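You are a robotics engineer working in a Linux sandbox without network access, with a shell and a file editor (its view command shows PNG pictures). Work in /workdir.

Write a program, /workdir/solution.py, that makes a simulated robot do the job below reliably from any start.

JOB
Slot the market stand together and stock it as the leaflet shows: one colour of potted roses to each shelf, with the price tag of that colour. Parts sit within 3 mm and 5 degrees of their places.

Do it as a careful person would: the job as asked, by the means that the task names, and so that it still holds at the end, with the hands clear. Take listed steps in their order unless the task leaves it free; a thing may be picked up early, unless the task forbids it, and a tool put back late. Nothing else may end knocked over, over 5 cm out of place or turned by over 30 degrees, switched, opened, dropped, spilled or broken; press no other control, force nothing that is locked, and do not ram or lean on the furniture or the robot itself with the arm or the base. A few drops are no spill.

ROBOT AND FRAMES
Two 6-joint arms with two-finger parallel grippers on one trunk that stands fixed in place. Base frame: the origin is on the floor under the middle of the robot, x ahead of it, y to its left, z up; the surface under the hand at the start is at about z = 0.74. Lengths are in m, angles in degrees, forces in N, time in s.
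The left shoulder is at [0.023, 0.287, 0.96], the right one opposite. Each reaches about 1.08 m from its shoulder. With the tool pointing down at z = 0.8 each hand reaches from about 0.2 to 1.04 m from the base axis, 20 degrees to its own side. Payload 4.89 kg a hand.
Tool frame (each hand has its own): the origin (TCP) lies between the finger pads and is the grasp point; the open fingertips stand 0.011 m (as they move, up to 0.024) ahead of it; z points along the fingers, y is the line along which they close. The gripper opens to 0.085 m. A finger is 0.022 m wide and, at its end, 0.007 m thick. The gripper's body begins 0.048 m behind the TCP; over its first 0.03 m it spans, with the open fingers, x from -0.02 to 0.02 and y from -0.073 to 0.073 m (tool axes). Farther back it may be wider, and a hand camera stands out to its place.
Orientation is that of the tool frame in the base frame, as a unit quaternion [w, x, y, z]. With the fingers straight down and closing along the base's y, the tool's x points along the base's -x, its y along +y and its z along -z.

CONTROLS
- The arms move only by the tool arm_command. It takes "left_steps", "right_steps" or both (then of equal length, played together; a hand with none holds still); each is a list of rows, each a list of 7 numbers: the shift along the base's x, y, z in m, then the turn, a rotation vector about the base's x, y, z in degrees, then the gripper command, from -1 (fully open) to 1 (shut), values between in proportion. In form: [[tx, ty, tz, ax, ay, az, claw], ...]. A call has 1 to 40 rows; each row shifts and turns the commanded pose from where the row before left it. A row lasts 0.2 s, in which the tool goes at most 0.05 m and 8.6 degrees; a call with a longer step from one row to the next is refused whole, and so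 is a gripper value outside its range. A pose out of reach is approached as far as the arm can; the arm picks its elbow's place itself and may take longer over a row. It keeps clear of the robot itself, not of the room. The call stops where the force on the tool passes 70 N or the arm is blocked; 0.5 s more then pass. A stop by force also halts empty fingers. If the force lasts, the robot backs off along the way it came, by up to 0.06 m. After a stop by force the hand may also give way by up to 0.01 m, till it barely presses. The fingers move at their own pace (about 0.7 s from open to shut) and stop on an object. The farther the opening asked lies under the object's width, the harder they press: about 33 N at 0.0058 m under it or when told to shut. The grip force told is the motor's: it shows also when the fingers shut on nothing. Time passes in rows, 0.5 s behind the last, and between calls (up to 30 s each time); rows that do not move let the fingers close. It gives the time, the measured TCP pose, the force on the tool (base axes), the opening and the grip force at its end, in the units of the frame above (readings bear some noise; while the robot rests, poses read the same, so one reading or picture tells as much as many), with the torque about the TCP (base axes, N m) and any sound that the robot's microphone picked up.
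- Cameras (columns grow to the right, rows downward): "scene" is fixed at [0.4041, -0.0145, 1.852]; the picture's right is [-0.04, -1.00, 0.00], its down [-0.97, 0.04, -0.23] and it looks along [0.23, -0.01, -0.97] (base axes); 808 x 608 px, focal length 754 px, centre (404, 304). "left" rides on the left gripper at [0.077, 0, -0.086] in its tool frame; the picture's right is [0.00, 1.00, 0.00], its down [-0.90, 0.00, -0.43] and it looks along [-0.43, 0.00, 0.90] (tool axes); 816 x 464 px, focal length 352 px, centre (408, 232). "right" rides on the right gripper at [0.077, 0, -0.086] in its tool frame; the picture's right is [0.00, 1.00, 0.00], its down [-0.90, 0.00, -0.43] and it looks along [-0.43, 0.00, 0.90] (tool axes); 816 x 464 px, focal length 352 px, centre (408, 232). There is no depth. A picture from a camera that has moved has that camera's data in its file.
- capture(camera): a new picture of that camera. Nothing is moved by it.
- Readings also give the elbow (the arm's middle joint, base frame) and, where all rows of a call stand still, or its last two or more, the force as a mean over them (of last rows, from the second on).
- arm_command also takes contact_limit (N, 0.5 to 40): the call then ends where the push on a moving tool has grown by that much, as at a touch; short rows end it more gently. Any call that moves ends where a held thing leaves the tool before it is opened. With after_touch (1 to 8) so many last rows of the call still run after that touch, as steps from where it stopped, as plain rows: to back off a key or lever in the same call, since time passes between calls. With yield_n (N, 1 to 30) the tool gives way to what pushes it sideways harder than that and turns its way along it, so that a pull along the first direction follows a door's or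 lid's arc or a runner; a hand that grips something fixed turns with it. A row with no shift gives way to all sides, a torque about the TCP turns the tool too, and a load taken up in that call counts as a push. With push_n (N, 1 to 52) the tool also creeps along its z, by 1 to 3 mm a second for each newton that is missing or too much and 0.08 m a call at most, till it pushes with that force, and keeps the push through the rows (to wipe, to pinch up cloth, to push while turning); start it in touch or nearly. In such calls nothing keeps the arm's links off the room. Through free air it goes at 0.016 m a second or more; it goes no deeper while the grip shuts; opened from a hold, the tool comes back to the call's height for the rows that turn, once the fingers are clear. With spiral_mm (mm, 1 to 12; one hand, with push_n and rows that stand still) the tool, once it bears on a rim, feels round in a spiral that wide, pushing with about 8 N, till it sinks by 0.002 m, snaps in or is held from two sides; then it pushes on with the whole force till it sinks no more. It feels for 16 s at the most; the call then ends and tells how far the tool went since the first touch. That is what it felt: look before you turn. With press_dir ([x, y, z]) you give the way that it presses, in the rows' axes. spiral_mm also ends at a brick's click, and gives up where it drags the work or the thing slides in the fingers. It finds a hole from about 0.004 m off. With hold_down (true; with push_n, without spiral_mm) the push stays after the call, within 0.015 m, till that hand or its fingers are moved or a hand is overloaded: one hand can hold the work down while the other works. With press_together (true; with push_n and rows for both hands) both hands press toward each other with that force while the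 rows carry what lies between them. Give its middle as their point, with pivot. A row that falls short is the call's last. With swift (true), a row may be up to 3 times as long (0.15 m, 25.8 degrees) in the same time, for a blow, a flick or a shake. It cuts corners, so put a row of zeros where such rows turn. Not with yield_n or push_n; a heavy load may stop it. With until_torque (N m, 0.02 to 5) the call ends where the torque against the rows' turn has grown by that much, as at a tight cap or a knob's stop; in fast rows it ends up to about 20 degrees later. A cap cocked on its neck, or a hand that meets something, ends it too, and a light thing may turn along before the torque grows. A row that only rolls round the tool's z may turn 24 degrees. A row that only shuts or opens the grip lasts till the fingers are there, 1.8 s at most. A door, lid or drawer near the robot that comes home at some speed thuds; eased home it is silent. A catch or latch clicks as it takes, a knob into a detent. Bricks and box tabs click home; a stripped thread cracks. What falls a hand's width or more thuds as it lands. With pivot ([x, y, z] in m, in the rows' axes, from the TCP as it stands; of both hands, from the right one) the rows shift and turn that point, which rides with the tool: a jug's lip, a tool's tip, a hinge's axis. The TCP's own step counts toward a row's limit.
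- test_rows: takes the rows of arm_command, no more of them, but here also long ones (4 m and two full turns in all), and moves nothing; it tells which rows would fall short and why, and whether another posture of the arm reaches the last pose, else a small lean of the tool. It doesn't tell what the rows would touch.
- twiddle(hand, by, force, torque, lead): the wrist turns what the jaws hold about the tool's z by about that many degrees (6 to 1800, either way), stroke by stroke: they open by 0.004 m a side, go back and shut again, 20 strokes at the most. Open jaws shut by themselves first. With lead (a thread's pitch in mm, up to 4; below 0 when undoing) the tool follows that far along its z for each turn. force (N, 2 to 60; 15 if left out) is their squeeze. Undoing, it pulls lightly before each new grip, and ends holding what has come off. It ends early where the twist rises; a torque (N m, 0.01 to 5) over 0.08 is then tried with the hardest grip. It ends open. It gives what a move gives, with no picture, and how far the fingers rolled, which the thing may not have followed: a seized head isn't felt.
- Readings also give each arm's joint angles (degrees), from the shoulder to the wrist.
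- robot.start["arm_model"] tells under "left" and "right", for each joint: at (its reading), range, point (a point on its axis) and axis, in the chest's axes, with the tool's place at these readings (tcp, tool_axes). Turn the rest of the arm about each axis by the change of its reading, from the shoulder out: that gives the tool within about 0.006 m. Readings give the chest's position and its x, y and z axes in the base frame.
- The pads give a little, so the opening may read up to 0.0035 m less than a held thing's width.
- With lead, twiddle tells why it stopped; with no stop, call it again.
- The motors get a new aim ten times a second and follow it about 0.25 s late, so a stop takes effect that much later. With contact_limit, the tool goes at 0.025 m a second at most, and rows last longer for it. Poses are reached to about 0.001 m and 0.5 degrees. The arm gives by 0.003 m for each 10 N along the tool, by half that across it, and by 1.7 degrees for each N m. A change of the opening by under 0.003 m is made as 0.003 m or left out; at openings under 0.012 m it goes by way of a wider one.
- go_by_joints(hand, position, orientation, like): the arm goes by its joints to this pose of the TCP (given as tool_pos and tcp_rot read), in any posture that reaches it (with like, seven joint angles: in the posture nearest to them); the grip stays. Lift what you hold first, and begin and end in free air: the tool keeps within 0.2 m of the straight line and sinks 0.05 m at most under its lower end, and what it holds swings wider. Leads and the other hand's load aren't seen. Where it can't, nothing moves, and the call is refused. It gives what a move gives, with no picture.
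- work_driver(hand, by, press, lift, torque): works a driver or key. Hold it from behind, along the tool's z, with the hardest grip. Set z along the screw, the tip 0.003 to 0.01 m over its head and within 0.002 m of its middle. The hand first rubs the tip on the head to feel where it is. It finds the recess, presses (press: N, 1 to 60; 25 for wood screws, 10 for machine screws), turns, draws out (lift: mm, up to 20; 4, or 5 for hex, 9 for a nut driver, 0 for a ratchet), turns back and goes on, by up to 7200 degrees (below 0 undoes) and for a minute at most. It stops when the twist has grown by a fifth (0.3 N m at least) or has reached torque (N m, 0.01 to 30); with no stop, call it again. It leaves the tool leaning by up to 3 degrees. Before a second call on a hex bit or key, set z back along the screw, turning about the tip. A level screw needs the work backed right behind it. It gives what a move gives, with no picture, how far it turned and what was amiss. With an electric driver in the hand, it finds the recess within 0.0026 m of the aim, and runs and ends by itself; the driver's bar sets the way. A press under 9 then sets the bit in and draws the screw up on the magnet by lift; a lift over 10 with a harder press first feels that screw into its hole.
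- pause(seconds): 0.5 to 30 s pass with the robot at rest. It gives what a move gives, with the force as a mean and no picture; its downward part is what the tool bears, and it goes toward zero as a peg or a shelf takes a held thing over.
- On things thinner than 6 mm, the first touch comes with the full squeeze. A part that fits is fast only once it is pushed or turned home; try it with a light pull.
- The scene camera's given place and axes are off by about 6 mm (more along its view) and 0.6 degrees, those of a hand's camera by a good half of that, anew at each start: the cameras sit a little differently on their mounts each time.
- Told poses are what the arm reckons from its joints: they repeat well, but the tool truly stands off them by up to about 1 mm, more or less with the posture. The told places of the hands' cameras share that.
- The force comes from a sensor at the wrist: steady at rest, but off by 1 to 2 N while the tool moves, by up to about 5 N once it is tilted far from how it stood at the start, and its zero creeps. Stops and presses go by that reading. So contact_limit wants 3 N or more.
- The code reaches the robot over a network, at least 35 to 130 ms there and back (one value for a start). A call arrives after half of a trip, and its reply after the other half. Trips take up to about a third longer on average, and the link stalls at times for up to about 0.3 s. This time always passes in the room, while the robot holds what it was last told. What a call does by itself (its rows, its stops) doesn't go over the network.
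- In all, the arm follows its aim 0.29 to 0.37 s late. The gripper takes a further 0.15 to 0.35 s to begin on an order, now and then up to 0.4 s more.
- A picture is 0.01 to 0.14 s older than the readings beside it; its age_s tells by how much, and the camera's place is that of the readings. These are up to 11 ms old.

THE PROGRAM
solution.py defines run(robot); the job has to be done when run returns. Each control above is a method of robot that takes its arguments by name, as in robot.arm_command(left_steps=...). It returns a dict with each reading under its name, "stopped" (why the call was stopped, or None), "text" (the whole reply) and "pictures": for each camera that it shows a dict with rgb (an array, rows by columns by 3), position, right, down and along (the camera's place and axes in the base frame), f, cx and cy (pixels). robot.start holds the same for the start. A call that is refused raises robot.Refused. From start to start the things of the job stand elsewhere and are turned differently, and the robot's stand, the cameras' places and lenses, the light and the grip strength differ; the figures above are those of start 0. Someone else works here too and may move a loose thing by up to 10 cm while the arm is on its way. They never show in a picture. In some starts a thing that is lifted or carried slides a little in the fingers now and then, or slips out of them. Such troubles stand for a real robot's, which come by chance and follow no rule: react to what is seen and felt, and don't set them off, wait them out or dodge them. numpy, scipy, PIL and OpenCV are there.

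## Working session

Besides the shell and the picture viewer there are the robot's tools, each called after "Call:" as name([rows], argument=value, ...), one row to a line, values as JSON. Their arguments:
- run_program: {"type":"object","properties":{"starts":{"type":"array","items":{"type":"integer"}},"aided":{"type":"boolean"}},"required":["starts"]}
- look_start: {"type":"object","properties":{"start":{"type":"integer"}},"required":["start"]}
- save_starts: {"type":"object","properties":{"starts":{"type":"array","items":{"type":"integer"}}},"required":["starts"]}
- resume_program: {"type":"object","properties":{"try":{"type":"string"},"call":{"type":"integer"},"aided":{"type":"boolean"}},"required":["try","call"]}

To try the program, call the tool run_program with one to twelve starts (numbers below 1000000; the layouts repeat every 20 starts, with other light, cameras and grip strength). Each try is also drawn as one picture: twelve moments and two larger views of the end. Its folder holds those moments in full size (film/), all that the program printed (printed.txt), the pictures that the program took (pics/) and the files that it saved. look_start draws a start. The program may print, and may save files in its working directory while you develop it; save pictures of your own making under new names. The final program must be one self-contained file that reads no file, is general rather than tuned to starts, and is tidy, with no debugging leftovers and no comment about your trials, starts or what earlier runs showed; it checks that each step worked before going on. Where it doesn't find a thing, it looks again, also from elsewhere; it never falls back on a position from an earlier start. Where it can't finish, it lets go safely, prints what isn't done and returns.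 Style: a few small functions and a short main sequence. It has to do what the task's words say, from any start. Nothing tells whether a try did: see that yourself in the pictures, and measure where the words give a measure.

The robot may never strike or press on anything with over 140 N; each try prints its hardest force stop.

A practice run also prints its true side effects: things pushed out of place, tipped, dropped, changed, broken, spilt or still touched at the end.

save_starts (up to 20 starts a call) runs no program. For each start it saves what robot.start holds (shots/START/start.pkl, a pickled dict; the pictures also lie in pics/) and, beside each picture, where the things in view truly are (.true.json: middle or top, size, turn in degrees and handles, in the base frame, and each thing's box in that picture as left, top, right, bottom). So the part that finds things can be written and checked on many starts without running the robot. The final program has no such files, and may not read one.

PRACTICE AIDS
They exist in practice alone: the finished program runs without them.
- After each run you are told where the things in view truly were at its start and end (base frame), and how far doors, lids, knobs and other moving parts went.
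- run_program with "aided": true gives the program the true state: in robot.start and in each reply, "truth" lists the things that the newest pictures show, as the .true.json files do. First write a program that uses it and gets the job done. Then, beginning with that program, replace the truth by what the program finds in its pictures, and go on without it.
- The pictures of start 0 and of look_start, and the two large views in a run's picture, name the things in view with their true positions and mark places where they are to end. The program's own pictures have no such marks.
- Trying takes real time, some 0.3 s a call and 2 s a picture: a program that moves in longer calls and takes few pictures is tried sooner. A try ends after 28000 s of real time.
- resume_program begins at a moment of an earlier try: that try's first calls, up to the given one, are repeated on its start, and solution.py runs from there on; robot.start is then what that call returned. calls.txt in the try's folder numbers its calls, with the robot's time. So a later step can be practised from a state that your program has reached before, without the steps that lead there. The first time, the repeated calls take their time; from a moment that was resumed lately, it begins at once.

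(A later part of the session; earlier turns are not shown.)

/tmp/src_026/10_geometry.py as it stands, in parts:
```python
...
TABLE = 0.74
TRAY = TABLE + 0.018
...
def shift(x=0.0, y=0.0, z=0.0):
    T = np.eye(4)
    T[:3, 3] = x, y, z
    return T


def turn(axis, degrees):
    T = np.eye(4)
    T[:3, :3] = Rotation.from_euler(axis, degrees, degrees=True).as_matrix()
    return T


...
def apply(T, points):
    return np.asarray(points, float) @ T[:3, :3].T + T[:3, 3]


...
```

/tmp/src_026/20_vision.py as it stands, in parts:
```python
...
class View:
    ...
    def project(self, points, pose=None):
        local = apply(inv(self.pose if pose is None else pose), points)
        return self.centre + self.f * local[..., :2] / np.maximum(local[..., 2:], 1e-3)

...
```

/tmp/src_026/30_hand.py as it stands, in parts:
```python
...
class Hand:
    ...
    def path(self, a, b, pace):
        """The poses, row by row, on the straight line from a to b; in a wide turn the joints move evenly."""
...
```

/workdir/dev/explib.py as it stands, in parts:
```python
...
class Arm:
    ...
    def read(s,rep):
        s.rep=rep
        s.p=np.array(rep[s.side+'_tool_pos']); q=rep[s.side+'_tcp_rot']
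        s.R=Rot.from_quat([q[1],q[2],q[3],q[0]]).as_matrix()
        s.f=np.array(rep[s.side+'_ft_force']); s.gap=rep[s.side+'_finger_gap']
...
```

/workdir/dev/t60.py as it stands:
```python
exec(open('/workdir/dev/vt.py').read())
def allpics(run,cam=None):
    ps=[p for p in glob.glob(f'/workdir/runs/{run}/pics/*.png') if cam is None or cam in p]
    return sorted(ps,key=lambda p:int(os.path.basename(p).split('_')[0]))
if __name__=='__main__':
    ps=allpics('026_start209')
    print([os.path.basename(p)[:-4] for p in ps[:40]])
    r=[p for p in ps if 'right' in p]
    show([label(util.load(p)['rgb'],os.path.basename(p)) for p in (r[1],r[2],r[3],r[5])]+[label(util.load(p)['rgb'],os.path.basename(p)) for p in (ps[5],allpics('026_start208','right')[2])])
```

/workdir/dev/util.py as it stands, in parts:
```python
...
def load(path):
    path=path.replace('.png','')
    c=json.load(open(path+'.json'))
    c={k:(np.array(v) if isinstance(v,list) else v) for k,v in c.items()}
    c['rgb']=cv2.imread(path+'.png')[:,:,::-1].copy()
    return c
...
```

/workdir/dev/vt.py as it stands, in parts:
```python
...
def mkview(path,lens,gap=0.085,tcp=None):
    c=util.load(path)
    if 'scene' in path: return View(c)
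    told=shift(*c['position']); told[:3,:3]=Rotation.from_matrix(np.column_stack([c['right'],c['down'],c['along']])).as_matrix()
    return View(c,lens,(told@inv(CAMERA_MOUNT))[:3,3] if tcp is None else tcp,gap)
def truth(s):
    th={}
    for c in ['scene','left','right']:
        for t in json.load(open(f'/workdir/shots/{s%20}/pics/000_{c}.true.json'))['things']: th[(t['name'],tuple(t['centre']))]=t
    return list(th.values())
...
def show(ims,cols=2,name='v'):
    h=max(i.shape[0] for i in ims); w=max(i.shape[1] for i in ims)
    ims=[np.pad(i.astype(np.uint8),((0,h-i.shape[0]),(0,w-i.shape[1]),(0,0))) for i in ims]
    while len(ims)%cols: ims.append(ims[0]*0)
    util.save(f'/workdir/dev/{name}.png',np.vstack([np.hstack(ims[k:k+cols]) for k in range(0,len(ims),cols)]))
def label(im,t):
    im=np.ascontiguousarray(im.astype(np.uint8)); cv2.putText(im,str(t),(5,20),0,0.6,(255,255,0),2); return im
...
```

View /workdir/dev/v.png

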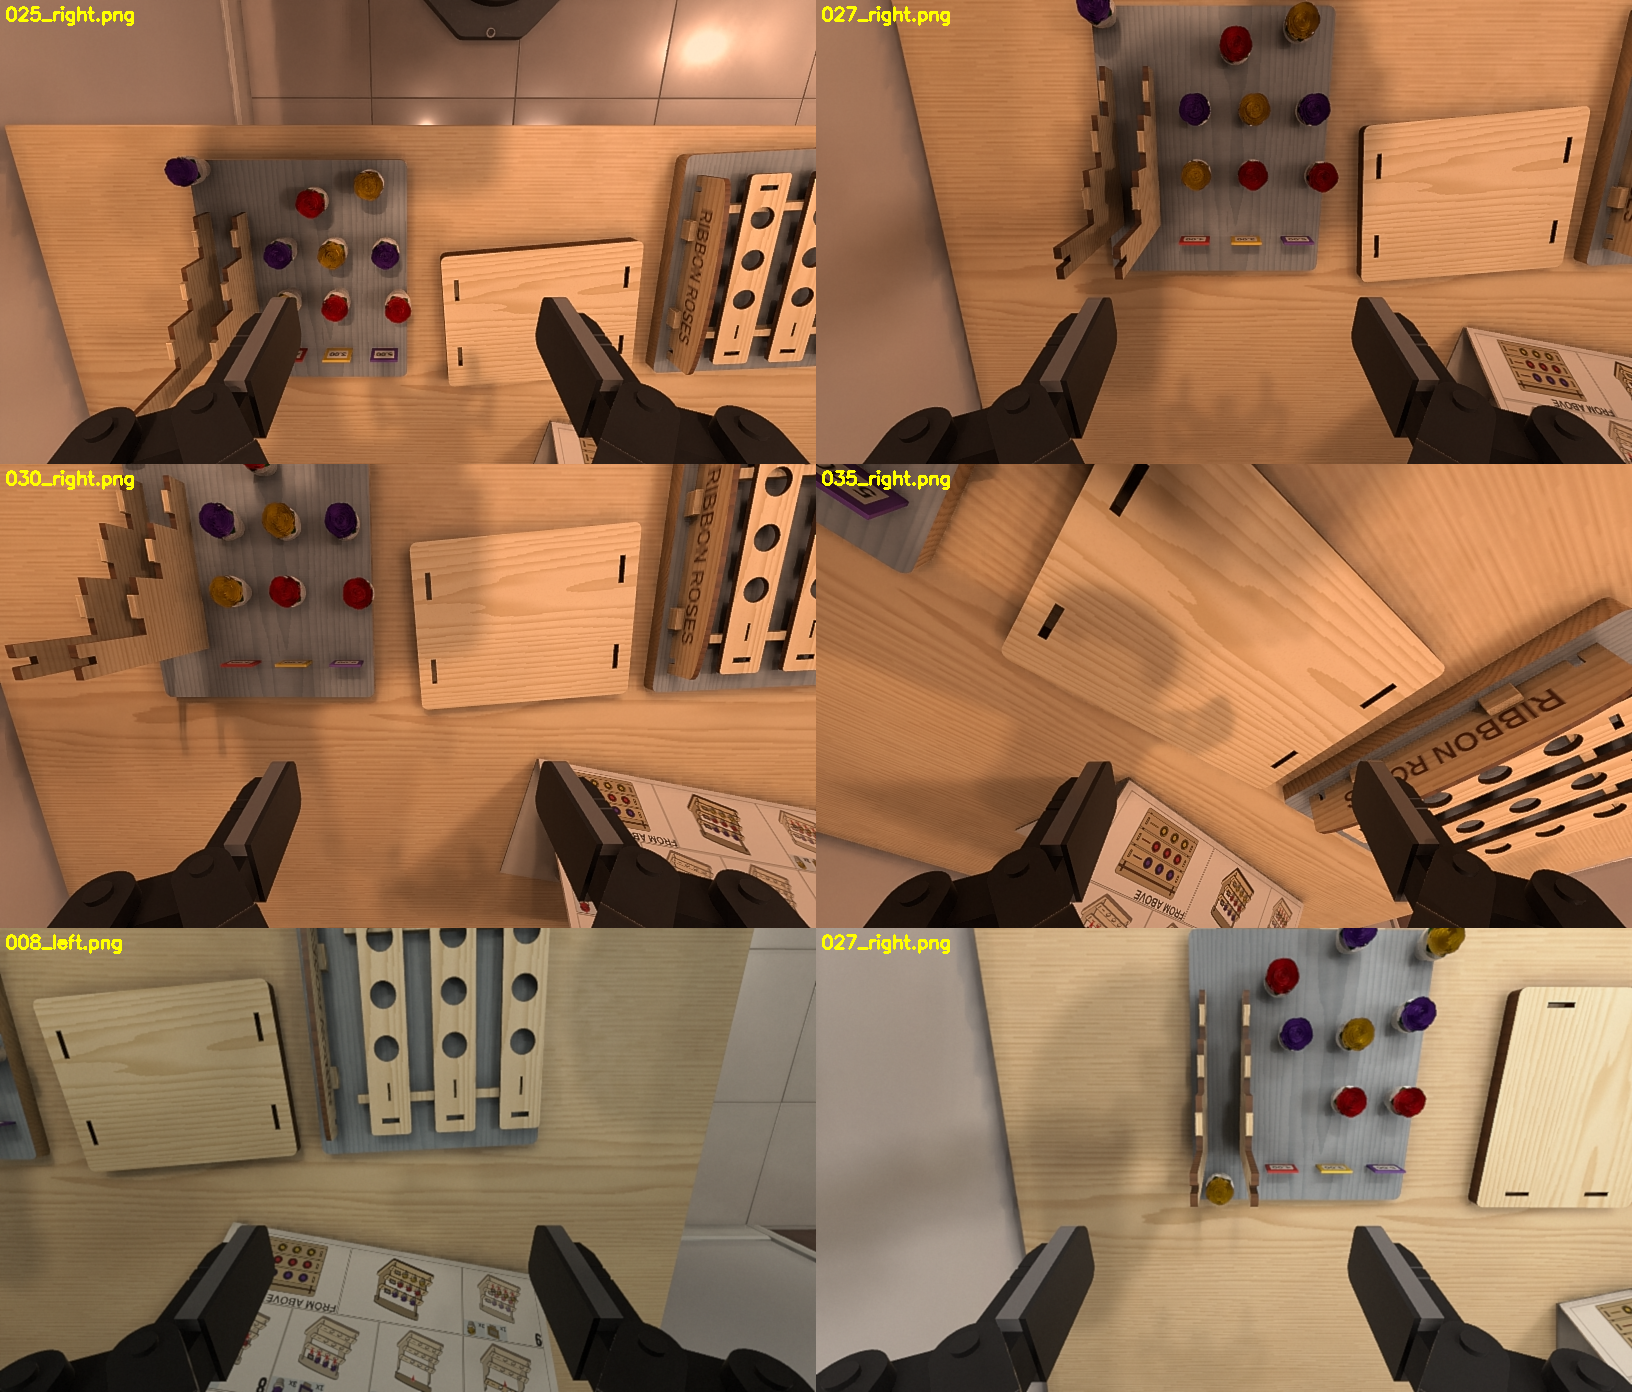

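```bash
cd /workdir; cat > dev/t61.py <<'E'
exec(open('/workdir/dev/t60.py').read().split("if __name__")[0])
rows={}
for d in sorted(glob.glob('/workdir/runs/*_start*')):
    s=int(d.split('start')[1]); run=os.path.basename(d)
    if s in rows or len(glob.glob(d+'/pics/*.png'))<22 or not os.path.exists(d+'/pics/003_left.png'): continue
    foot=[t for t in truth(s) if t['name']=='stand foot'][0]; T=shift(*foot['centre'][:2],TRAY)@turn('z',foot['yaw'])
    pts=apply(T,[(x,y,0) for x in np.linspace(-.09,.09,19) for y in np.linspace(-.08,.08,17)])
    tab=np.array([(x,y,TABLE) for x in np.linspace(.5,.95,30) for y in np.linspace(-.55,.55,60)])
    out={}
    for cam in ('left','right'):
        ps=allpics(run,cam)[1:8]; a=[];b=[]
        for p in ps:
            v=mkview(p,np.zeros(6))
            for P,acc in ((pts,a),(tab,b)):
                px=v.project(P).round().astype(int); ok=(px[:,0]>0)&(px[:,0]<815)&(px[:,1]>0)&(px[:,1]<463); px=px[ok]; px=px[v.free[px[:,1],px[:,0]]>0]
                acc.append(v.rgb[px[:,1],px[:,0]].astype(float))
        a=np.vstack(a);b=np.vstack(b)
        good=a.max(1)<250
        f=lambda c:np.median(c[:,[0,2]]/(c[:,1:2]+1e-3),0)
        out[cam]=np.r_[f(a[good]) if good.sum()>20 else (0,0),np.median(a[:,1]),good.mean(),f(b[b.max(1)<250]),np.median(b[:,1])]
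    rows[s]=out
pickle.dump(rows,open('/tmp/casts.pkl','wb'))
for cam in ('left','right'):
    A=np.array([r[cam] for r in rows.values()]); S=np.array(list(rows))
    print(cam,len(A)); print(np.percentile(A,[0,5,25,50,75,95,100],axis=0).round(2))
    o=np.argsort(A[:,0]/A[:,1]); print([(int(S[i]),A[i,:2].round(2).tolist()) for i in list(o[:4])+list(o[-5:])])
    print('table/foot ratio sd',np.std(A[:,4:6]/A[:,:2],0),np.mean(A[:,4:6]/A[:,:2],0))
E
time python3 dev/t61.py
```

```text
left 77
[[  1.01   0.7  120.     0.88   1.01   0.71 105.  ]
 [  1.07   0.72 135.8    0.95   1.08   0.72 119.8 ]
 [  1.09   0.76 154.     1.     1.1    0.76 135.  ]
 [  1.13   0.78 166.     1.     1.14   0.77 143.  ]
 [  1.17   0.8  177.     1.     1.17   0.79 155.  ]
 [  1.21   0.82 190.     1.     1.23   0.82 164.8 ]
 [  1.22   0.84 210.     1.     1.24   0.84 180.  ]]
[(21, [1.01, 0.83]), (108, [1.04, 0.82]), (93, [1.09, 0.84]), (24, [1.08, 0.83]), (32, [1.2, 0.72]), (211, [1.19, 0.72]), (37, [1.22, 0.73]), (2, [1.2, 0.71]), (18, [1.22, 0.72])]
table/foot ratio sd [0.   0.01] [1.01 0.99]
right 77
[[  0.99   0.65 149.     0.08   1.01   0.63 116.  ]
 [  1.06   0.74 156.     0.64   1.08   0.73 126.4 ]
 [  1.1    0.77 173.     0.93   1.12   0.76 141.  ]
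 [  1.13   0.79 186.     1.     1.15   0.77 148.  ]
 [  1.15   0.8  201.     1.     1.17   0.79 159.  ]
 [  1.21   0.84 212.6    1.     1.22   0.82 172.  ]
 [  1.45   0.86 248.     1.     1.48   0.85 198.  ]]
[(200, [0.99, 0.86]), (28, [1.05, 0.84]), (109, [1.04, 0.83]), (55, [1.06, 0.84]), (211, [1.19, 0.73]), (37, [1.22, 0.74]), (12, [1.24, 0.73]), (31, [1.18, 0.69]), (209, [1.45, 0.65])]
table/foot ratio sd [0.01 0.01] [1.02 0.98]
real	0m20.765s
user	0m15.430s
sys	0m0.903s
```

Call:
save_starts(starts=[1000,1001,1002,1003,1004,1005,1006,1007,1008,1009,1010,1011,1012,1013,1014,1015,1016,1017,1018,1019])

```text
shots/1000: start.pkl, pics/000_scene.true.json, pics/000_right.true.json, pics/000_left.true.json
shots/1001: start.pkl, pics/000_scene.true.json, pics/000_right.true.json, pics/000_left.true.json
shots/1002: start.pkl, pics/000_scene.true.json, pics/000_right.true.json, pics/000_left.true.json
shots/1003: start.pkl, pics/000_scene.true.json, pics/000_right.true.json, pics/000_left.true.json
shots/1004: start.pkl, pics/000_scene.true.json, pics/000_right.true.json, pics/000_left.true.json
shots/1005: start.pkl, pics/000_scene.true.json, pics/000_right.true.json, pics/000_left.true.json
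shots/1006: start.pkl, pics/000_scene.true.json, pics/000_right.true.json, pics/000_left.true.json
shots/1007: start.pkl, pics/000_scene.true.json, pics/000_right.true.json, pics/000_left.true.json
shots/1008: start.pkl, pics/000_scene.true.json, pics/000_right.true.json, pics/000_left.true.json
shots/1009: start.pkl, pics/000_scene.true.json, pics/000_right.true.json, pics/000_left.true.json
shots/1010: start.pkl, pics/000_scene.true.json, pics/000_right.true.json, pics/000_left.true.json
shots/1011: start.pkl, pics/000_scene.true.json, pics/000_right.true.json, pics/000_left.true.json
shots/1012: start.pkl, pics/000_scene.true.json, pics/000_right.true.json, pics/000_left.true.json
shots/1013: start.pkl, pics/000_scene.true.json, pics/000_right.true.json, pics/000_left.true.json
shots/1014: start.pkl, pics/000_scene.true.json, pics/000_right.true.json, pics/000_left.true.json
shots/1015: start.pkl, pics/000_scene.true.json, pics/000_right.true.json, pics/000_left.true.json
shots/1016: start.pkl, pics/000_scene.true.json, pics/000_right.true.json, pics/000_left.true.json
shots/1017: start.pkl, pics/000_scene.true.json, pics/000_right.true.json, pics/000_left.true.json
shots/1018: start.pkl, pics/000_scene.true.json, pics/000_right.true.json, pics/000_left.true.json
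shots/1019: start.pkl, pics/000_scene.true.json, pics/000_right.true.json, pics/000_left.true.json
```

Call:
save_starts(starts=[1020,1021,1022,1023,1024,1025,1026,1027,1028,1029,1030,1031,1032,1033,1034,1035,1036,1037,1038,1039])

```text
shots/1020: start.pkl, pics/000_scene.true.json, pics/000_right.true.json, pics/000_left.true.json
shots/1021: start.pkl, pics/000_scene.true.json, pics/000_right.true.json, pics/000_left.true.json
shots/1022: start.pkl, pics/000_scene.true.json, pics/000_right.true.json, pics/000_left.true.json
shots/1023: start.pkl, pics/000_scene.true.json, pics/000_right.true.json, pics/000_left.true.json
shots/1024: start.pkl, pics/000_scene.true.json, pics/000_right.true.json, pics/000_left.true.json
shots/1025: start.pkl, pics/000_scene.true.json, pics/000_right.true.json, pics/000_left.true.json
shots/1026: start.pkl, pics/000_scene.true.json, pics/000_right.true.json, pics/000_left.true.json
shots/1027: start.pkl, pics/000_scene.true.json, pics/000_right.true.json, pics/000_left.true.json
shots/1028: start.pkl, pics/000_scene.true.json, pics/000_right.true.json, pics/000_left.true.json
shots/1029: start.pkl, pics/000_scene.true.json, pics/000_right.true.json, pics/000_left.true.json
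shots/1030: start.pkl, pics/000_scene.true.json, pics/000_right.true.json, pics/000_left.true.json
shots/1031: start.pkl, pics/000_scene.true.json, pics/000_right.true.json, pics/000_left.true.json
shots/1032: start.pkl, pics/000_scene.true.json, pics/000_right.true.json, pics/000_left.true.json
shots/1033: start.pkl, pics/000_scene.true.json, pics/000_right.true.json, pics/000_left.true.json
shots/1034: start.pkl, pics/000_scene.true.json, pics/000_right.true.json, pics/000_left.true.json
shots/1035: start.pkl, pics/000_scene.true.json, pics/000_right.true.json, pics/000_left.true.json
shots/1036: start.pkl, pics/000_scene.true.json, pics/000_right.true.json, pics/000_left.true.json
shots/1037: start.pkl, pics/000_scene.true.json, pics/000_right.true.json, pics/000_left.true.json
shots/1038: start.pkl, pics/000_scene.true.json, pics/000_right.true.json, pics/000_left.true.json
shots/1039: start.pkl, pics/000_scene.true.json, pics/000_right.true.json, pics/000_left.true.json
```

Call:
save_starts(starts=[1040,1041,1042,1043,1044,1045,1046,1047,1048,1049,1050,1051,1052,1053,1054,1055,1056,1057,1058,1059])

```text
shots/1040: start.pkl, pics/000_scene.true.json, pics/000_right.true.json, pics/000_left.true.json
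shots/1041: start.pkl, pics/000_scene.true.json, pics/000_right.true.json, pics/000_left.true.json
shots/1042: start.pkl, pics/000_scene.true.json, pics/000_right.true.json, pics/000_left.true.json
shots/1043: start.pkl, pics/000_scene.true.json, pics/000_right.true.json, pics/000_left.true.json
shots/1044: start.pkl, pics/000_scene.true.json, pics/000_right.true.json, pics/000_left.true.json
shots/1045: start.pkl, pics/000_scene.true.json, pics/000_right.true.json, pics/000_left.true.json
shots/1046: start.pkl, pics/000_scene.true.json, pics/000_right.true.json, pics/000_left.true.json
shots/1047: start.pkl, pics/000_scene.true.json, pics/000_right.true.json, pics/000_left.true.json
shots/1048: start.pkl, pics/000_scene.true.json, pics/000_right.true.json, pics/000_left.true.json
shots/1049: start.pkl, pics/000_scene.true.json, pics/000_right.true.json, pics/000_left.true.json
shots/1050: start.pkl, pics/000_scene.true.json, pics/000_right.true.json, pics/000_left.true.json
shots/1051: start.pkl, pics/000_scene.true.json, pics/000_right.true.json, pics/000_left.true.json
shots/1052: start.pkl, pics/000_scene.true.json, pics/000_right.true.json, pics/000_left.true.json
shots/1053: start.pkl, pics/000_scene.true.json, pics/000_right.true.json, pics/000_left.true.json
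shots/1054: start.pkl, pics/000_scene.true.json, pics/000_right.true.json, pics/000_left.true.json
shots/1055: start.pkl, pics/000_scene.true.json, pics/000_right.true.json, pics/000_left.true.json
shots/1056: start.pkl, pics/000_scene.true.json, pics/000_right.true.json, pics/000_left.true.json
shots/1057: start.pkl, pics/000_scene.true.json, pics/000_right.true.json, pics/000_left.true.json
shots/1058: start.pkl, pics/000_scene.true.json, pics/000_right.true.json, pics/000_left.true.json
shots/1059: start.pkl, pics/000_scene.true.json, pics/000_right.true.json, pics/000_left.true.json
```

Call:
save_starts(starts=[1060,1061,1062,1063,1064,1065,1066,1067,1068,1069,1070,1071,1072,1073,1074,1075,1076,1077,1078,1079])

```text
shots/1060: start.pkl, pics/000_scene.true.json, pics/000_right.true.json, pics/000_left.true.json
shots/1061: start.pkl, pics/000_scene.true.json, pics/000_right.true.json, pics/000_left.true.json
shots/1062: start.pkl, pics/000_scene.true.json, pics/000_right.true.json, pics/000_left.true.json
shots/1063: start.pkl, pics/000_scene.true.json, pics/000_right.true.json, pics/000_left.true.json
shots/1064: start.pkl, pics/000_scene.true.json, pics/000_right.true.json, pics/000_left.true.json
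shots/1065: start.pkl, pics/000_scene.true.json, pics/000_right.true.json, pics/000_left.true.json
shots/1066: start.pkl, pics/000_scene.true.json, pics/000_right.true.json, pics/000_left.true.json
shots/1067: start.pkl, pics/000_scene.true.json, pics/000_right.true.json, pics/000_left.true.json
shots/1068: start.pkl, pics/000_scene.true.json, pics/000_right.true.json, pics/000_left.true.json
shots/1069: start.pkl, pics/000_scene.true.json, pics/000_right.true.json, pics/000_left.true.json
shots/1070: start.pkl, pics/000_scene.true.json, pics/000_right.true.json, pics/000_left.true.json
shots/1071: start.pkl, pics/000_scene.true.json, pics/000_right.true.json, pics/000_left.true.json
shots/1072: start.pkl, pics/000_scene.true.json, pics/000_right.true.json, pics/000_left.true.json
shots/1073: start.pkl, pics/000_scene.true.json, pics/000_right.true.json, pics/000_left.true.json
shots/1074: start.pkl, pics/000_scene.true.json, pics/000_right.true.json, pics/000_left.true.json
shots/1075: start.pkl, pics/000_scene.true.json, pics/000_right.true.json, pics/000_left.true.json
shots/1076: start.pkl, pics/000_scene.true.json, pics/000_right.true.json, pics/000_left.true.json
shots/1077: start.pkl, pics/000_scene.true.json, pics/000_right.true.json, pics/000_left.true.json
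shots/1078: start.pkl, pics/000_scene.true.json, pics/000_right.true.json, pics/000_left.true.json
shots/1079: start.pkl, pics/000_scene.true.json, pics/000_right.true.json, pics/000_left.true.json
```

Call:
save_starts(starts=[1080,1081,1082,1083,1084,1085,1086,1087,1088,1089,1090,1091,1092,1093,1094,1095,1096,1097,1098,1099])

```text
shots/1080: start.pkl, pics/000_scene.true.json, pics/000_right.true.json, pics/000_left.true.json
shots/1081: start.pkl, pics/000_scene.true.json, pics/000_right.true.json, pics/000_left.true.json
shots/1082: start.pkl, pics/000_scene.true.json, pics/000_right.true.json, pics/000_left.true.json
shots/1083: start.pkl, pics/000_scene.true.json, pics/000_right.true.json, pics/000_left.true.json
shots/1084: start.pkl, pics/000_scene.true.json, pics/000_right.true.json, pics/000_left.true.json
shots/1085: start.pkl, pics/000_scene.true.json, pics/000_right.true.json, pics/000_left.true.json
shots/1086: start.pkl, pics/000_scene.true.json, pics/000_right.true.json, pics/000_left.true.json
shots/1087: start.pkl, pics/000_scene.true.json, pics/000_right.true.json, pics/000_left.true.json
shots/1088: start.pkl, pics/000_scene.true.json, pics/000_right.true.json, pics/000_left.true.json
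shots/1089: start.pkl, pics/000_scene.true.json, pics/000_right.true.json, pics/000_left.true.json
shots/1090: start.pkl, pics/000_scene.true.json, pics/000_right.true.json, pics/000_left.true.json
shots/1091: start.pkl, pics/000_scene.true.json, pics/000_right.true.json, pics/000_left.true.json
shots/1092: start.pkl, pics/000_scene.true.json, pics/000_right.true.json, pics/000_left.true.json
shots/1093: start.pkl, pics/000_scene.true.json, pics/000_right.true.json, pics/000_left.true.json
shots/1094: start.pkl, pics/000_scene.true.json, pics/000_right.true.json, pics/000_left.true.json
shots/1095: start.pkl, pics/000_scene.true.json, pics/000_right.true.json, pics/000_left.true.json
shots/1096: start.pkl, pics/000_scene.true.json, pics/000_right.true.json, pics/000_left.true.json
shots/1097: start.pkl, pics/000_scene.true.json, pics/000_right.true.json, pics/000_left.true.json
shots/1098: start.pkl, pics/000_scene.true.json, pics/000_right.true.json, pics/000_left.true.json
shots/1099: start.pkl, pics/000_scene.true.json, pics/000_right.true.json, pics/000_left.true.json
```

Call:
save_starts(starts=[1100,1101,1102,1103,1104,1105,1106,1107,1108,1109,1110,1111,1112,1113,1114,1115,1116,1117,1118,1119])

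```text
shots/1100: start.pkl, pics/000_scene.true.json, pics/000_right.true.json, pics/000_left.true.json
shots/1101: start.pkl, pics/000_scene.true.json, pics/000_right.true.json, pics/000_left.true.json
shots/1102: start.pkl, pics/000_scene.true.json, pics/000_right.true.json, pics/000_left.true.json
shots/1103: start.pkl, pics/000_scene.true.json, pics/000_right.true.json, pics/000_left.true.json
shots/1104: start.pkl, pics/000_scene.true.json, pics/000_right.true.json, pics/000_left.true.json
shots/1105: start.pkl, pics/000_scene.true.json, pics/000_right.true.json, pics/000_left.true.json
shots/1106: start.pkl, pics/000_scene.true.json, pics/000_right.true.json, pics/000_left.true.json
shots/1107: start.pkl, pics/000_scene.true.json, pics/000_right.true.json, pics/000_left.true.json
shots/1108: start.pkl, pics/000_scene.true.json, pics/000_right.true.json, pics/000_left.true.json
shots/1109: start.pkl, pics/000_scene.true.json, pics/000_right.true.json, pics/000_left.true.json
shots/1110: start.pkl, pics/000_scene.true.json, pics/000_right.true.json, pics/000_left.true.json
shots/1111: start.pkl, pics/000_scene.true.json, pics/000_right.true.json, pics/000_left.true.json
shots/1112: start.pkl, pics/000_scene.true.json, pics/000_right.true.json, pics/000_left.true.json
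shots/1113: start.pkl, pics/000_scene.true.json, pics/000_right.true.json, pics/000_left.true.json
shots/1114: start.pkl, pics/000_scene.true.json, pics/000_right.true.json, pics/000_left.true.json
shots/1115: start.pkl, pics/000_scene.true.json, pics/000_right.true.json, pics/000_left.true.json
shots/1116: start.pkl, pics/000_scene.true.json, pics/000_right.true.json, pics/000_left.true.json
shots/1117: start.pkl, pics/000_scene.true.json, pics/000_right.true.json, pics/000_left.true.json
shots/1118: start.pkl, pics/000_scene.true.json, pics/000_right.true.json, pics/000_left.true.json
shots/1119: start.pkl, pics/000_scene.true.json, pics/000_right.true.json, pics/000_left.true.json
```

```bash
cd /workdir; cat > dev/t62.py <<'E'
exec(open('/workdir/dev/t60.py').read().split("if __name__")[0])
tab=np.array([(x,y,TABLE) for x in np.linspace(.5,.95,46) for y in np.linspace(-.55,.55,111)])
def stats(p):
    v=mkview(p,np.zeros(6)); h,w=v.free.shape
    px=v.project(tab).round().astype(int); px=px[(px[:,0]>0)&(px[:,0]<w-1)&(px[:,1]>0)&(px[:,1]<h-1)]; px=px[v.free[px[:,1],px[:,0]]>0]
    c=cv2.GaussianBlur(v.rgb.astype(np.float32),(0,0),1.5)[px[:,1],px[:,0]]
    g=v.rgb.astype(np.float32).mean(2); hp=g-cv2.GaussianBlur(g,(0,0),1.0)
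    noise=np.percentile(cv2.blur(np.abs(hp),(9,9))[g>60],10)
    g1=np.hypot(*np.gradient(cv2.GaussianBlur(g,(0,0),0.5))); g2=np.hypot(*np.gradient(cv2.GaussianBlur(g,(0,0),2.0)))
    m=(g2>np.percentile(g2,98)); sharp=np.percentile(g1[m],90)/np.percentile(g2[m],90)
    return np.r_[np.median(c[:,[0,2]]/c[:,1:2],0),np.median(c[:,1]),noise,sharp,len(px),(v.rgb.max(2)>252).mean()]
if __name__=='__main__':
  S=[s for s in range(1000,1400) if os.path.exists(f'/workdir/shots/{s}')]
  for cam in ('left','right','scene'):
    A=np.array([stats(f'/workdir/shots/{s}/pics/000_{cam}.png') for s in S])
    print(cam); print(np.percentile(A,[0,5,50,95,100],axis=0).round(2))
    for name,key in (('warm',A[:,0]/A[:,1]),('green',1/(A[:,0]*A[:,1])),('bright',A[:,2]),('noise',A[:,3]),('sharp',A[:,4])):
        o=np.argsort(key); print(' ',name,[(S[i],round(float(key[i]),2)) for i in list(o[:4])+list(o[-4:])])
E
python3 dev/t62.py
```

```text
left
[[   1.04    0.7   109.69    0.34    1.9  2334.      0.  ]
 [   1.08    0.73  119.94    0.39    2.1  2842.9     0.  ]
 [   1.13    0.78  146.28    0.92    2.62 3583.5     0.  ]
 [   1.19    0.82  175.69    1.39    3.13 4127.85    0.01]
 [   1.23    0.85  189.85    1.5     3.19 4299.      0.16]]
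  warm [(1051, 1.25), (1025, 1.27), (1107, 1.29), (1072, 1.29), (1046, 1.66), (1109, 1.66), (1036, 1.67), (1008, 1.67)]
  green [(1092, 1.05), (1089, 1.05), (1049, 1.06), (1114, 1.06), (1016, 1.2), (1008, 1.21), (1104, 1.21), (1066, 1.22)]
  bright [(1035, 109.69), (1099, 111.58), (1098, 113.89), (1083, 117.46), (1052, 177.6), (1015, 183.75), (1067, 184.09), (1079, 189.85)]
  noise [(1063, 0.34), (1112, 0.36), (1003, 0.36), (1081, 0.37), (1006, 1.43), (1088, 1.44), (1026, 1.48), (1106, 1.5)]
  sharp [(1069, 1.9), (1087, 1.93), (1031, 1.97), (1100, 2.03), (1011, 3.16), (1078, 3.17), (1062, 3.17), (1048, 3.19)]
right
[[   1.04    0.71   94.4     0.33    1.86 1817.      0.  ]
 [   1.08    0.73  114.86    0.37    1.99 2227.85    0.  ]
 [   1.14    0.77  142.14    0.66    2.41 2616.5     0.  ]
 [   1.21    0.83  168.95    1.15    2.97 3431.75    0.07]
 [   1.27    0.85  177.21    1.34    3.14 3726.      0.11]]
  warm [(1032, 1.25), (1105, 1.28), (1115, 1.28), (1101, 1.29), (1111, 1.65), (1073, 1.69), (1066, 1.71), (1010, 1.8)]
  green [(1051, 1.06), (1011, 1.06), (1085, 1.06), (1105, 1.07), (1058, 1.19), (1064, 1.2), (1008, 1.21), (1112, 1.29)]
  bright [(1089, 94.4), (1074, 105.61), (1037, 108.93), (1058, 111.49), (1054, 170.0), (1034, 172.55), (1067, 174.89), (1032, 177.21)]
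  noise [(1071, 0.33), (1015, 0.34), (1001, 0.34), (1022, 0.36), (1049, 1.23), (1058, 1.23), (1110, 1.31), (1044, 1.34)]
  sharp [(1008, 1.86), (1034, 1.91), (1025, 1.94), (1099, 1.95), (1049, 3.0), (1027, 3.08), (1087, 3.09), (1060, 3.14)]
scene
[[   0.95    0.7   100.47    0.33    2.32 4536.      0.  ]
 [   1.07    0.75  113.94    0.36    2.52 4804.      0.  ]
 [   1.13    0.79  138.71    0.6     2.99 5104.5     0.  ]
 [   1.19    0.85  174.75    1.17    3.75 5106.      0.02]
 [   1.21    0.89  186.25    1.3     4.08 5106.      0.15]]
  warm [(1062, 1.08), (1051, 1.17), (1074, 1.24), (1086, 1.26), (1099, 1.58), (1008, 1.59), (1036, 1.62), (1066, 1.69)]
  green [(1092, 1.04), (1089, 1.05), (1118, 1.05), (1025, 1.06), (1109, 1.18), (1066, 1.19), (1062, 1.2), (1086, 1.22)]
  bright [(1050, 100.47), (1043, 106.86), (1118, 107.27), (1058, 112.28), (1054, 179.55), (1117, 179.57), (1066, 185.59), (1119, 186.25)]
  noise [(1101, 0.33), (1073, 0.33), (1080, 0.34), (1105, 0.34), (1030, 1.21), (1059, 1.23), (1113, 1.28), (1117, 1.3)]
  sharp [(1026, 2.32), (1006, 2.47), (1013, 2.48), (1042, 2.48), (1089, 3.88), (1065, 3.96), (1110, 4.01), (1061, 4.08)]
```

```bash
cd /workdir; cat > dev/t63.py <<'E'
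exec(open('/workdir/dev/t62.py').read().split("if __name__")[0])
for run in ('026_start209','026_start200'):
  for cam in ('right','left','scene'):
    ps=allpics(run,cam); ps=ps[:4]+ps[4::max(1,len(ps)//8)]
    print(run,cam,[(int(os.path.basename(p).split('_')[0]),*stats(p)[:3].round(2).tolist()) for p in ps])
E
python3 dev/t63.py
```

```text
Traceback (most recent call last):
  File "/workdir/dev/t63.py", line 1, in <module>
    exec(open('/workdir/dev/t62.py').read().split("if __name__")[0])
    ~~~~^^^^^^^^^^^^^^^^^^^^^^^^^^^^^^^^^^^^^^^^^^^^^^^^^^^^^^^^^^^^
  File "<string>", line 1
    exec(open('/workdir/dev/t60.py').read().split("
                                                  ^
SyntaxError: unterminated string literal (detected at line 1)
```

```bash
cd /workdir; cat >> dev/vt.py <<'E'
def allpics(run,cam=None):
    ps=[p for p in glob.glob(f'/workdir/runs/{run}/pics/*.png') if cam is None or cam in os.path.basename(p)]
    return sorted(ps,key=lambda p:int(os.path.basename(p).split('_')[0]))
E
sed -i "1s|.*|exec(open('/workdir/dev/vt.py').read())|" dev/t62.py; python3 dev/t63.py
```

```text
026_start209 right [(0, 1.48, 0.65, 110.15), (25, 1.48, 0.65, 114.4), (27, 1.48, 0.65, 113.47), (30, 1.48, 0.64, 112.49), (32, 1.48, 0.64, 121.89), (344, 1.49, 0.65, 103.2), (590, 1.49, 0.64, 99.75), (788, 1.47, 0.65, 89.96), (983, 1.5, 0.63, 88.78), (1183, 1.49, 0.64, 91.56), (1399, 1.27, 0.83, 79.31), (1595, 1.48, 0.65, 106.96)]
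026_start209 left [(0, 1.15, 0.74, 135.92), (3, 1.15, 0.73, 119.2), (6, 1.15, 0.73, 126.48), (8, 1.15, 0.73, 117.37), (11, 1.15, 0.73, 114.89), (202, 1.15, 0.73, 95.29), (319, 1.15, 0.73, 113.77), (640, 1.15, 0.74, 118.38), (822, 1.15, 0.74, 106.88), (1204, 1.15, 0.74, 122.12), (1372, 1.15, 0.74, 112.4), (1637, 1.15, 0.74, 116.35), (1793, 1.15, 0.74, 118.76)]
026_start209 scene [(0, 1.12, 0.77, 133.24), (45, 1.12, 0.77, 144.34), (246, 1.13, 0.76, 142.98), (285, 1.13, 0.76, 142.84), (321, 1.13, 0.76, 143.01), (575, 1.13, 0.76, 140.35), (768, 1.13, 0.76, 140.39), (924, 1.13, 0.76, 140.37), (1105, 1.13, 0.76, 139.63), (1259, 1.13, 0.76, 139.57), (1439, 1.13, 0.76, 139.8), (1573, 1.13, 0.76, 139.58), (1738, 1.13, 0.76, 139.29)]
026_start200 right [(0, 1.01, 0.84, 154.8), (25, 1.01, 0.85, 157.47), (27, 1.01, 0.86, 153.87), (30, 1.01, 0.85, 156.86), (32, 1.01, 0.85, 162.35), (55, 1.02, 0.84, 140.56), (163, 0.97, 1.01, 103.11), (196, 1.0, 0.87, 146.36), (231, 1.02, 0.84, 127.11), (265, 1.0, 0.89, 122.48), (300, 1.0, 0.87, 119.23), (333, 1.02, 0.85, 136.36)]
026_start200 left [(0, 1.09, 0.82, 171.6), (3, 1.09, 0.84, 160.72), (6, 1.09, 0.83, 154.94), (8, 1.09, 0.83, 157.44), (11, 1.09, 0.83, 146.68), (16, 1.1, 0.82, 162.45), (21, 1.1, 0.82, 162.78), (105, 1.1, 0.81, 143.09), (115, 1.08, 0.84, 132.64), (129, 1.09, 0.83, 121.94), (136, 1.1, 0.81, 123.94), (148, 1.05, 0.93, 136.77), (159, 1.08, 0.85, 134.32)]
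026_start200 scene [(0, 1.1, 0.82, 128.72), (45, 1.11, 0.81, 139.06)]
```

```bash
cd /workdir; cat > dev/t64.py <<'E'
exec(open('/workdir/dev/vt.py').read())
ps=allpics('026_start201')
print([os.path.basename(p)[:-4] for p in ps[-42:]])
E
python3 dev/t64.py; sed -n '125,150p' runs/026_start201/calls.txt; cat dev/drops.py dev/feet.py
```

```text
['082_left', '086_right', '091_right', '103_right', '105_right', '110_right', '122_right', '126_left', '131_left', '139_left', '141_left', '146_left', '153_left', '155_left', '160_left', '166_left', '169_left', '175_left', '177_left', '180_left', '182_left', '184_left', '187_left', '189_left', '191_left', '193_left', '195_left', '198_left', '200_left', '202_left', '204_left', '206_left', '209_left', '211_left', '213_left', '215_left', '217_left', '220_left', '222_left', '224_left', '226_left', '228_left']
125 257.2 s capture
126 260.1 s arm_command
127 260.1 s capture
128 264.0 s arm_command
129 265.3 s arm_command
130 269.1 s arm_command
131 269.2 s capture
132 275.8 s arm_command
133 278.1 s arm_command
134 279.5 s arm_command
135 281.1 s arm_command
136 282.6 s arm_command
137 282.7 s capture
138 285.0 s arm_command
139 285.1 s capture
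140 288.9 s arm_command
141 290.2 s arm_command
142 292.1 s arm_command
143 293.4 s arm_command
144 295.4 s arm_command
145 295.5 s capture
146 298.1 s arm_command
147 298.1 s capture
148 300.8 s arm_command
149 300.8 s capture
150 305.1 s arm_command

# ======== dev: forced drops by layout
N=None
_PLAN={12:{7:[(0.1,.1)],10:[(0.5,.1)]},2:{15:[(0.0,.1)],6:[(0.0,.1)]},19:{1:[(0.5,N)]},
       0:{0:[(0.35,N)],15:[(0.5,N)]},3:{2:[(0.3,N)],11:[(0.6,N)]},6:{4:[(0.2,N)],7:[(0.25,N)]},7:{1:[(0.7,N)],8:[(0.6,N)]},
       8:{15:[(0.8,N)]},9:{0:[(0.15,N)],7:[(0.8,N)]},10:{2:[(0.6,N)],12:[(0.9,N)]},13:{3:[(0.2,N)],11:[(0.15,N)]},
       16:{1:[(0.25,N)],11:[(0.4,N)]}}
_run2=run
def run(robot):
    f=[t for t in robot.start['truth'] if t['name']=='stand foot'][0]['centre'][:2]
    k=min(_FEET,key=lambda k:distance(_FEET[k],f)); _DROP.update(_PLAN.get(k,{})); P('layout',k,_DROP)
    if k in (8,12,7): SHELF_BOARD.grasps=[g._replace(cost=g.cost+5*(g.width>.04)) for g in SHELF_BOARD.grasps]
    _run2(robot)
_holds=Hand.holds
def _h(h):
    if h.load is SHELF_BOARD and h.grasp.width<.04 and not _holds(h): P('HOLE GAP',h.gap)
    return _holds(h)
Hand.holds=_h
_FEET={0: [0.692, -0.016], 1: [0.746, 0.061], 2: [0.693, 0.082], 3: [0.759, -0.069], 4: [0.644, -0.039], 5: [0.702, -0.032], 6: [0.672, -0.022], 7: [0.649, -0.011], 8: [0.706, 0.061], 9: [0.733, -0.066], 10: [0.691, 0.082], 11: [0.767, -0.121], 12: [0.792, -0.042], 13: [0.715, -0.125], 14: [0.722, -0.038], 15: [0.691, -0.029], 16: [0.719, -0.082], 17: [0.651, -0.012], 18: [0.765, -0.125], 19: [0.628, 0.03]}
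```

```bash
cd /workdir; cat > dev/t64.py <<'E'
exec(open('/workdir/dev/vt.py').read())
d='/workdir/runs/026_start201/pics/'
show([label(util.load(d+n+'_left.png')['rgb'],n) for n in ('177','180','182','184','187','189')])
E
python3 dev/t64.py; sed -n '150,160p' runs/026_start201/calls.txt
```

```text
150 305.1 s arm_command
151 305.1 s capture
152 308.3 s arm_command
153 308.4 s capture
154 329.8 s arm_command
155 329.9 s capture
156 332.5 s arm_command
157 332.6 s capture
158 335.2 s arm_command
159 335.3 s capture
160 340.8 s arm_command
```

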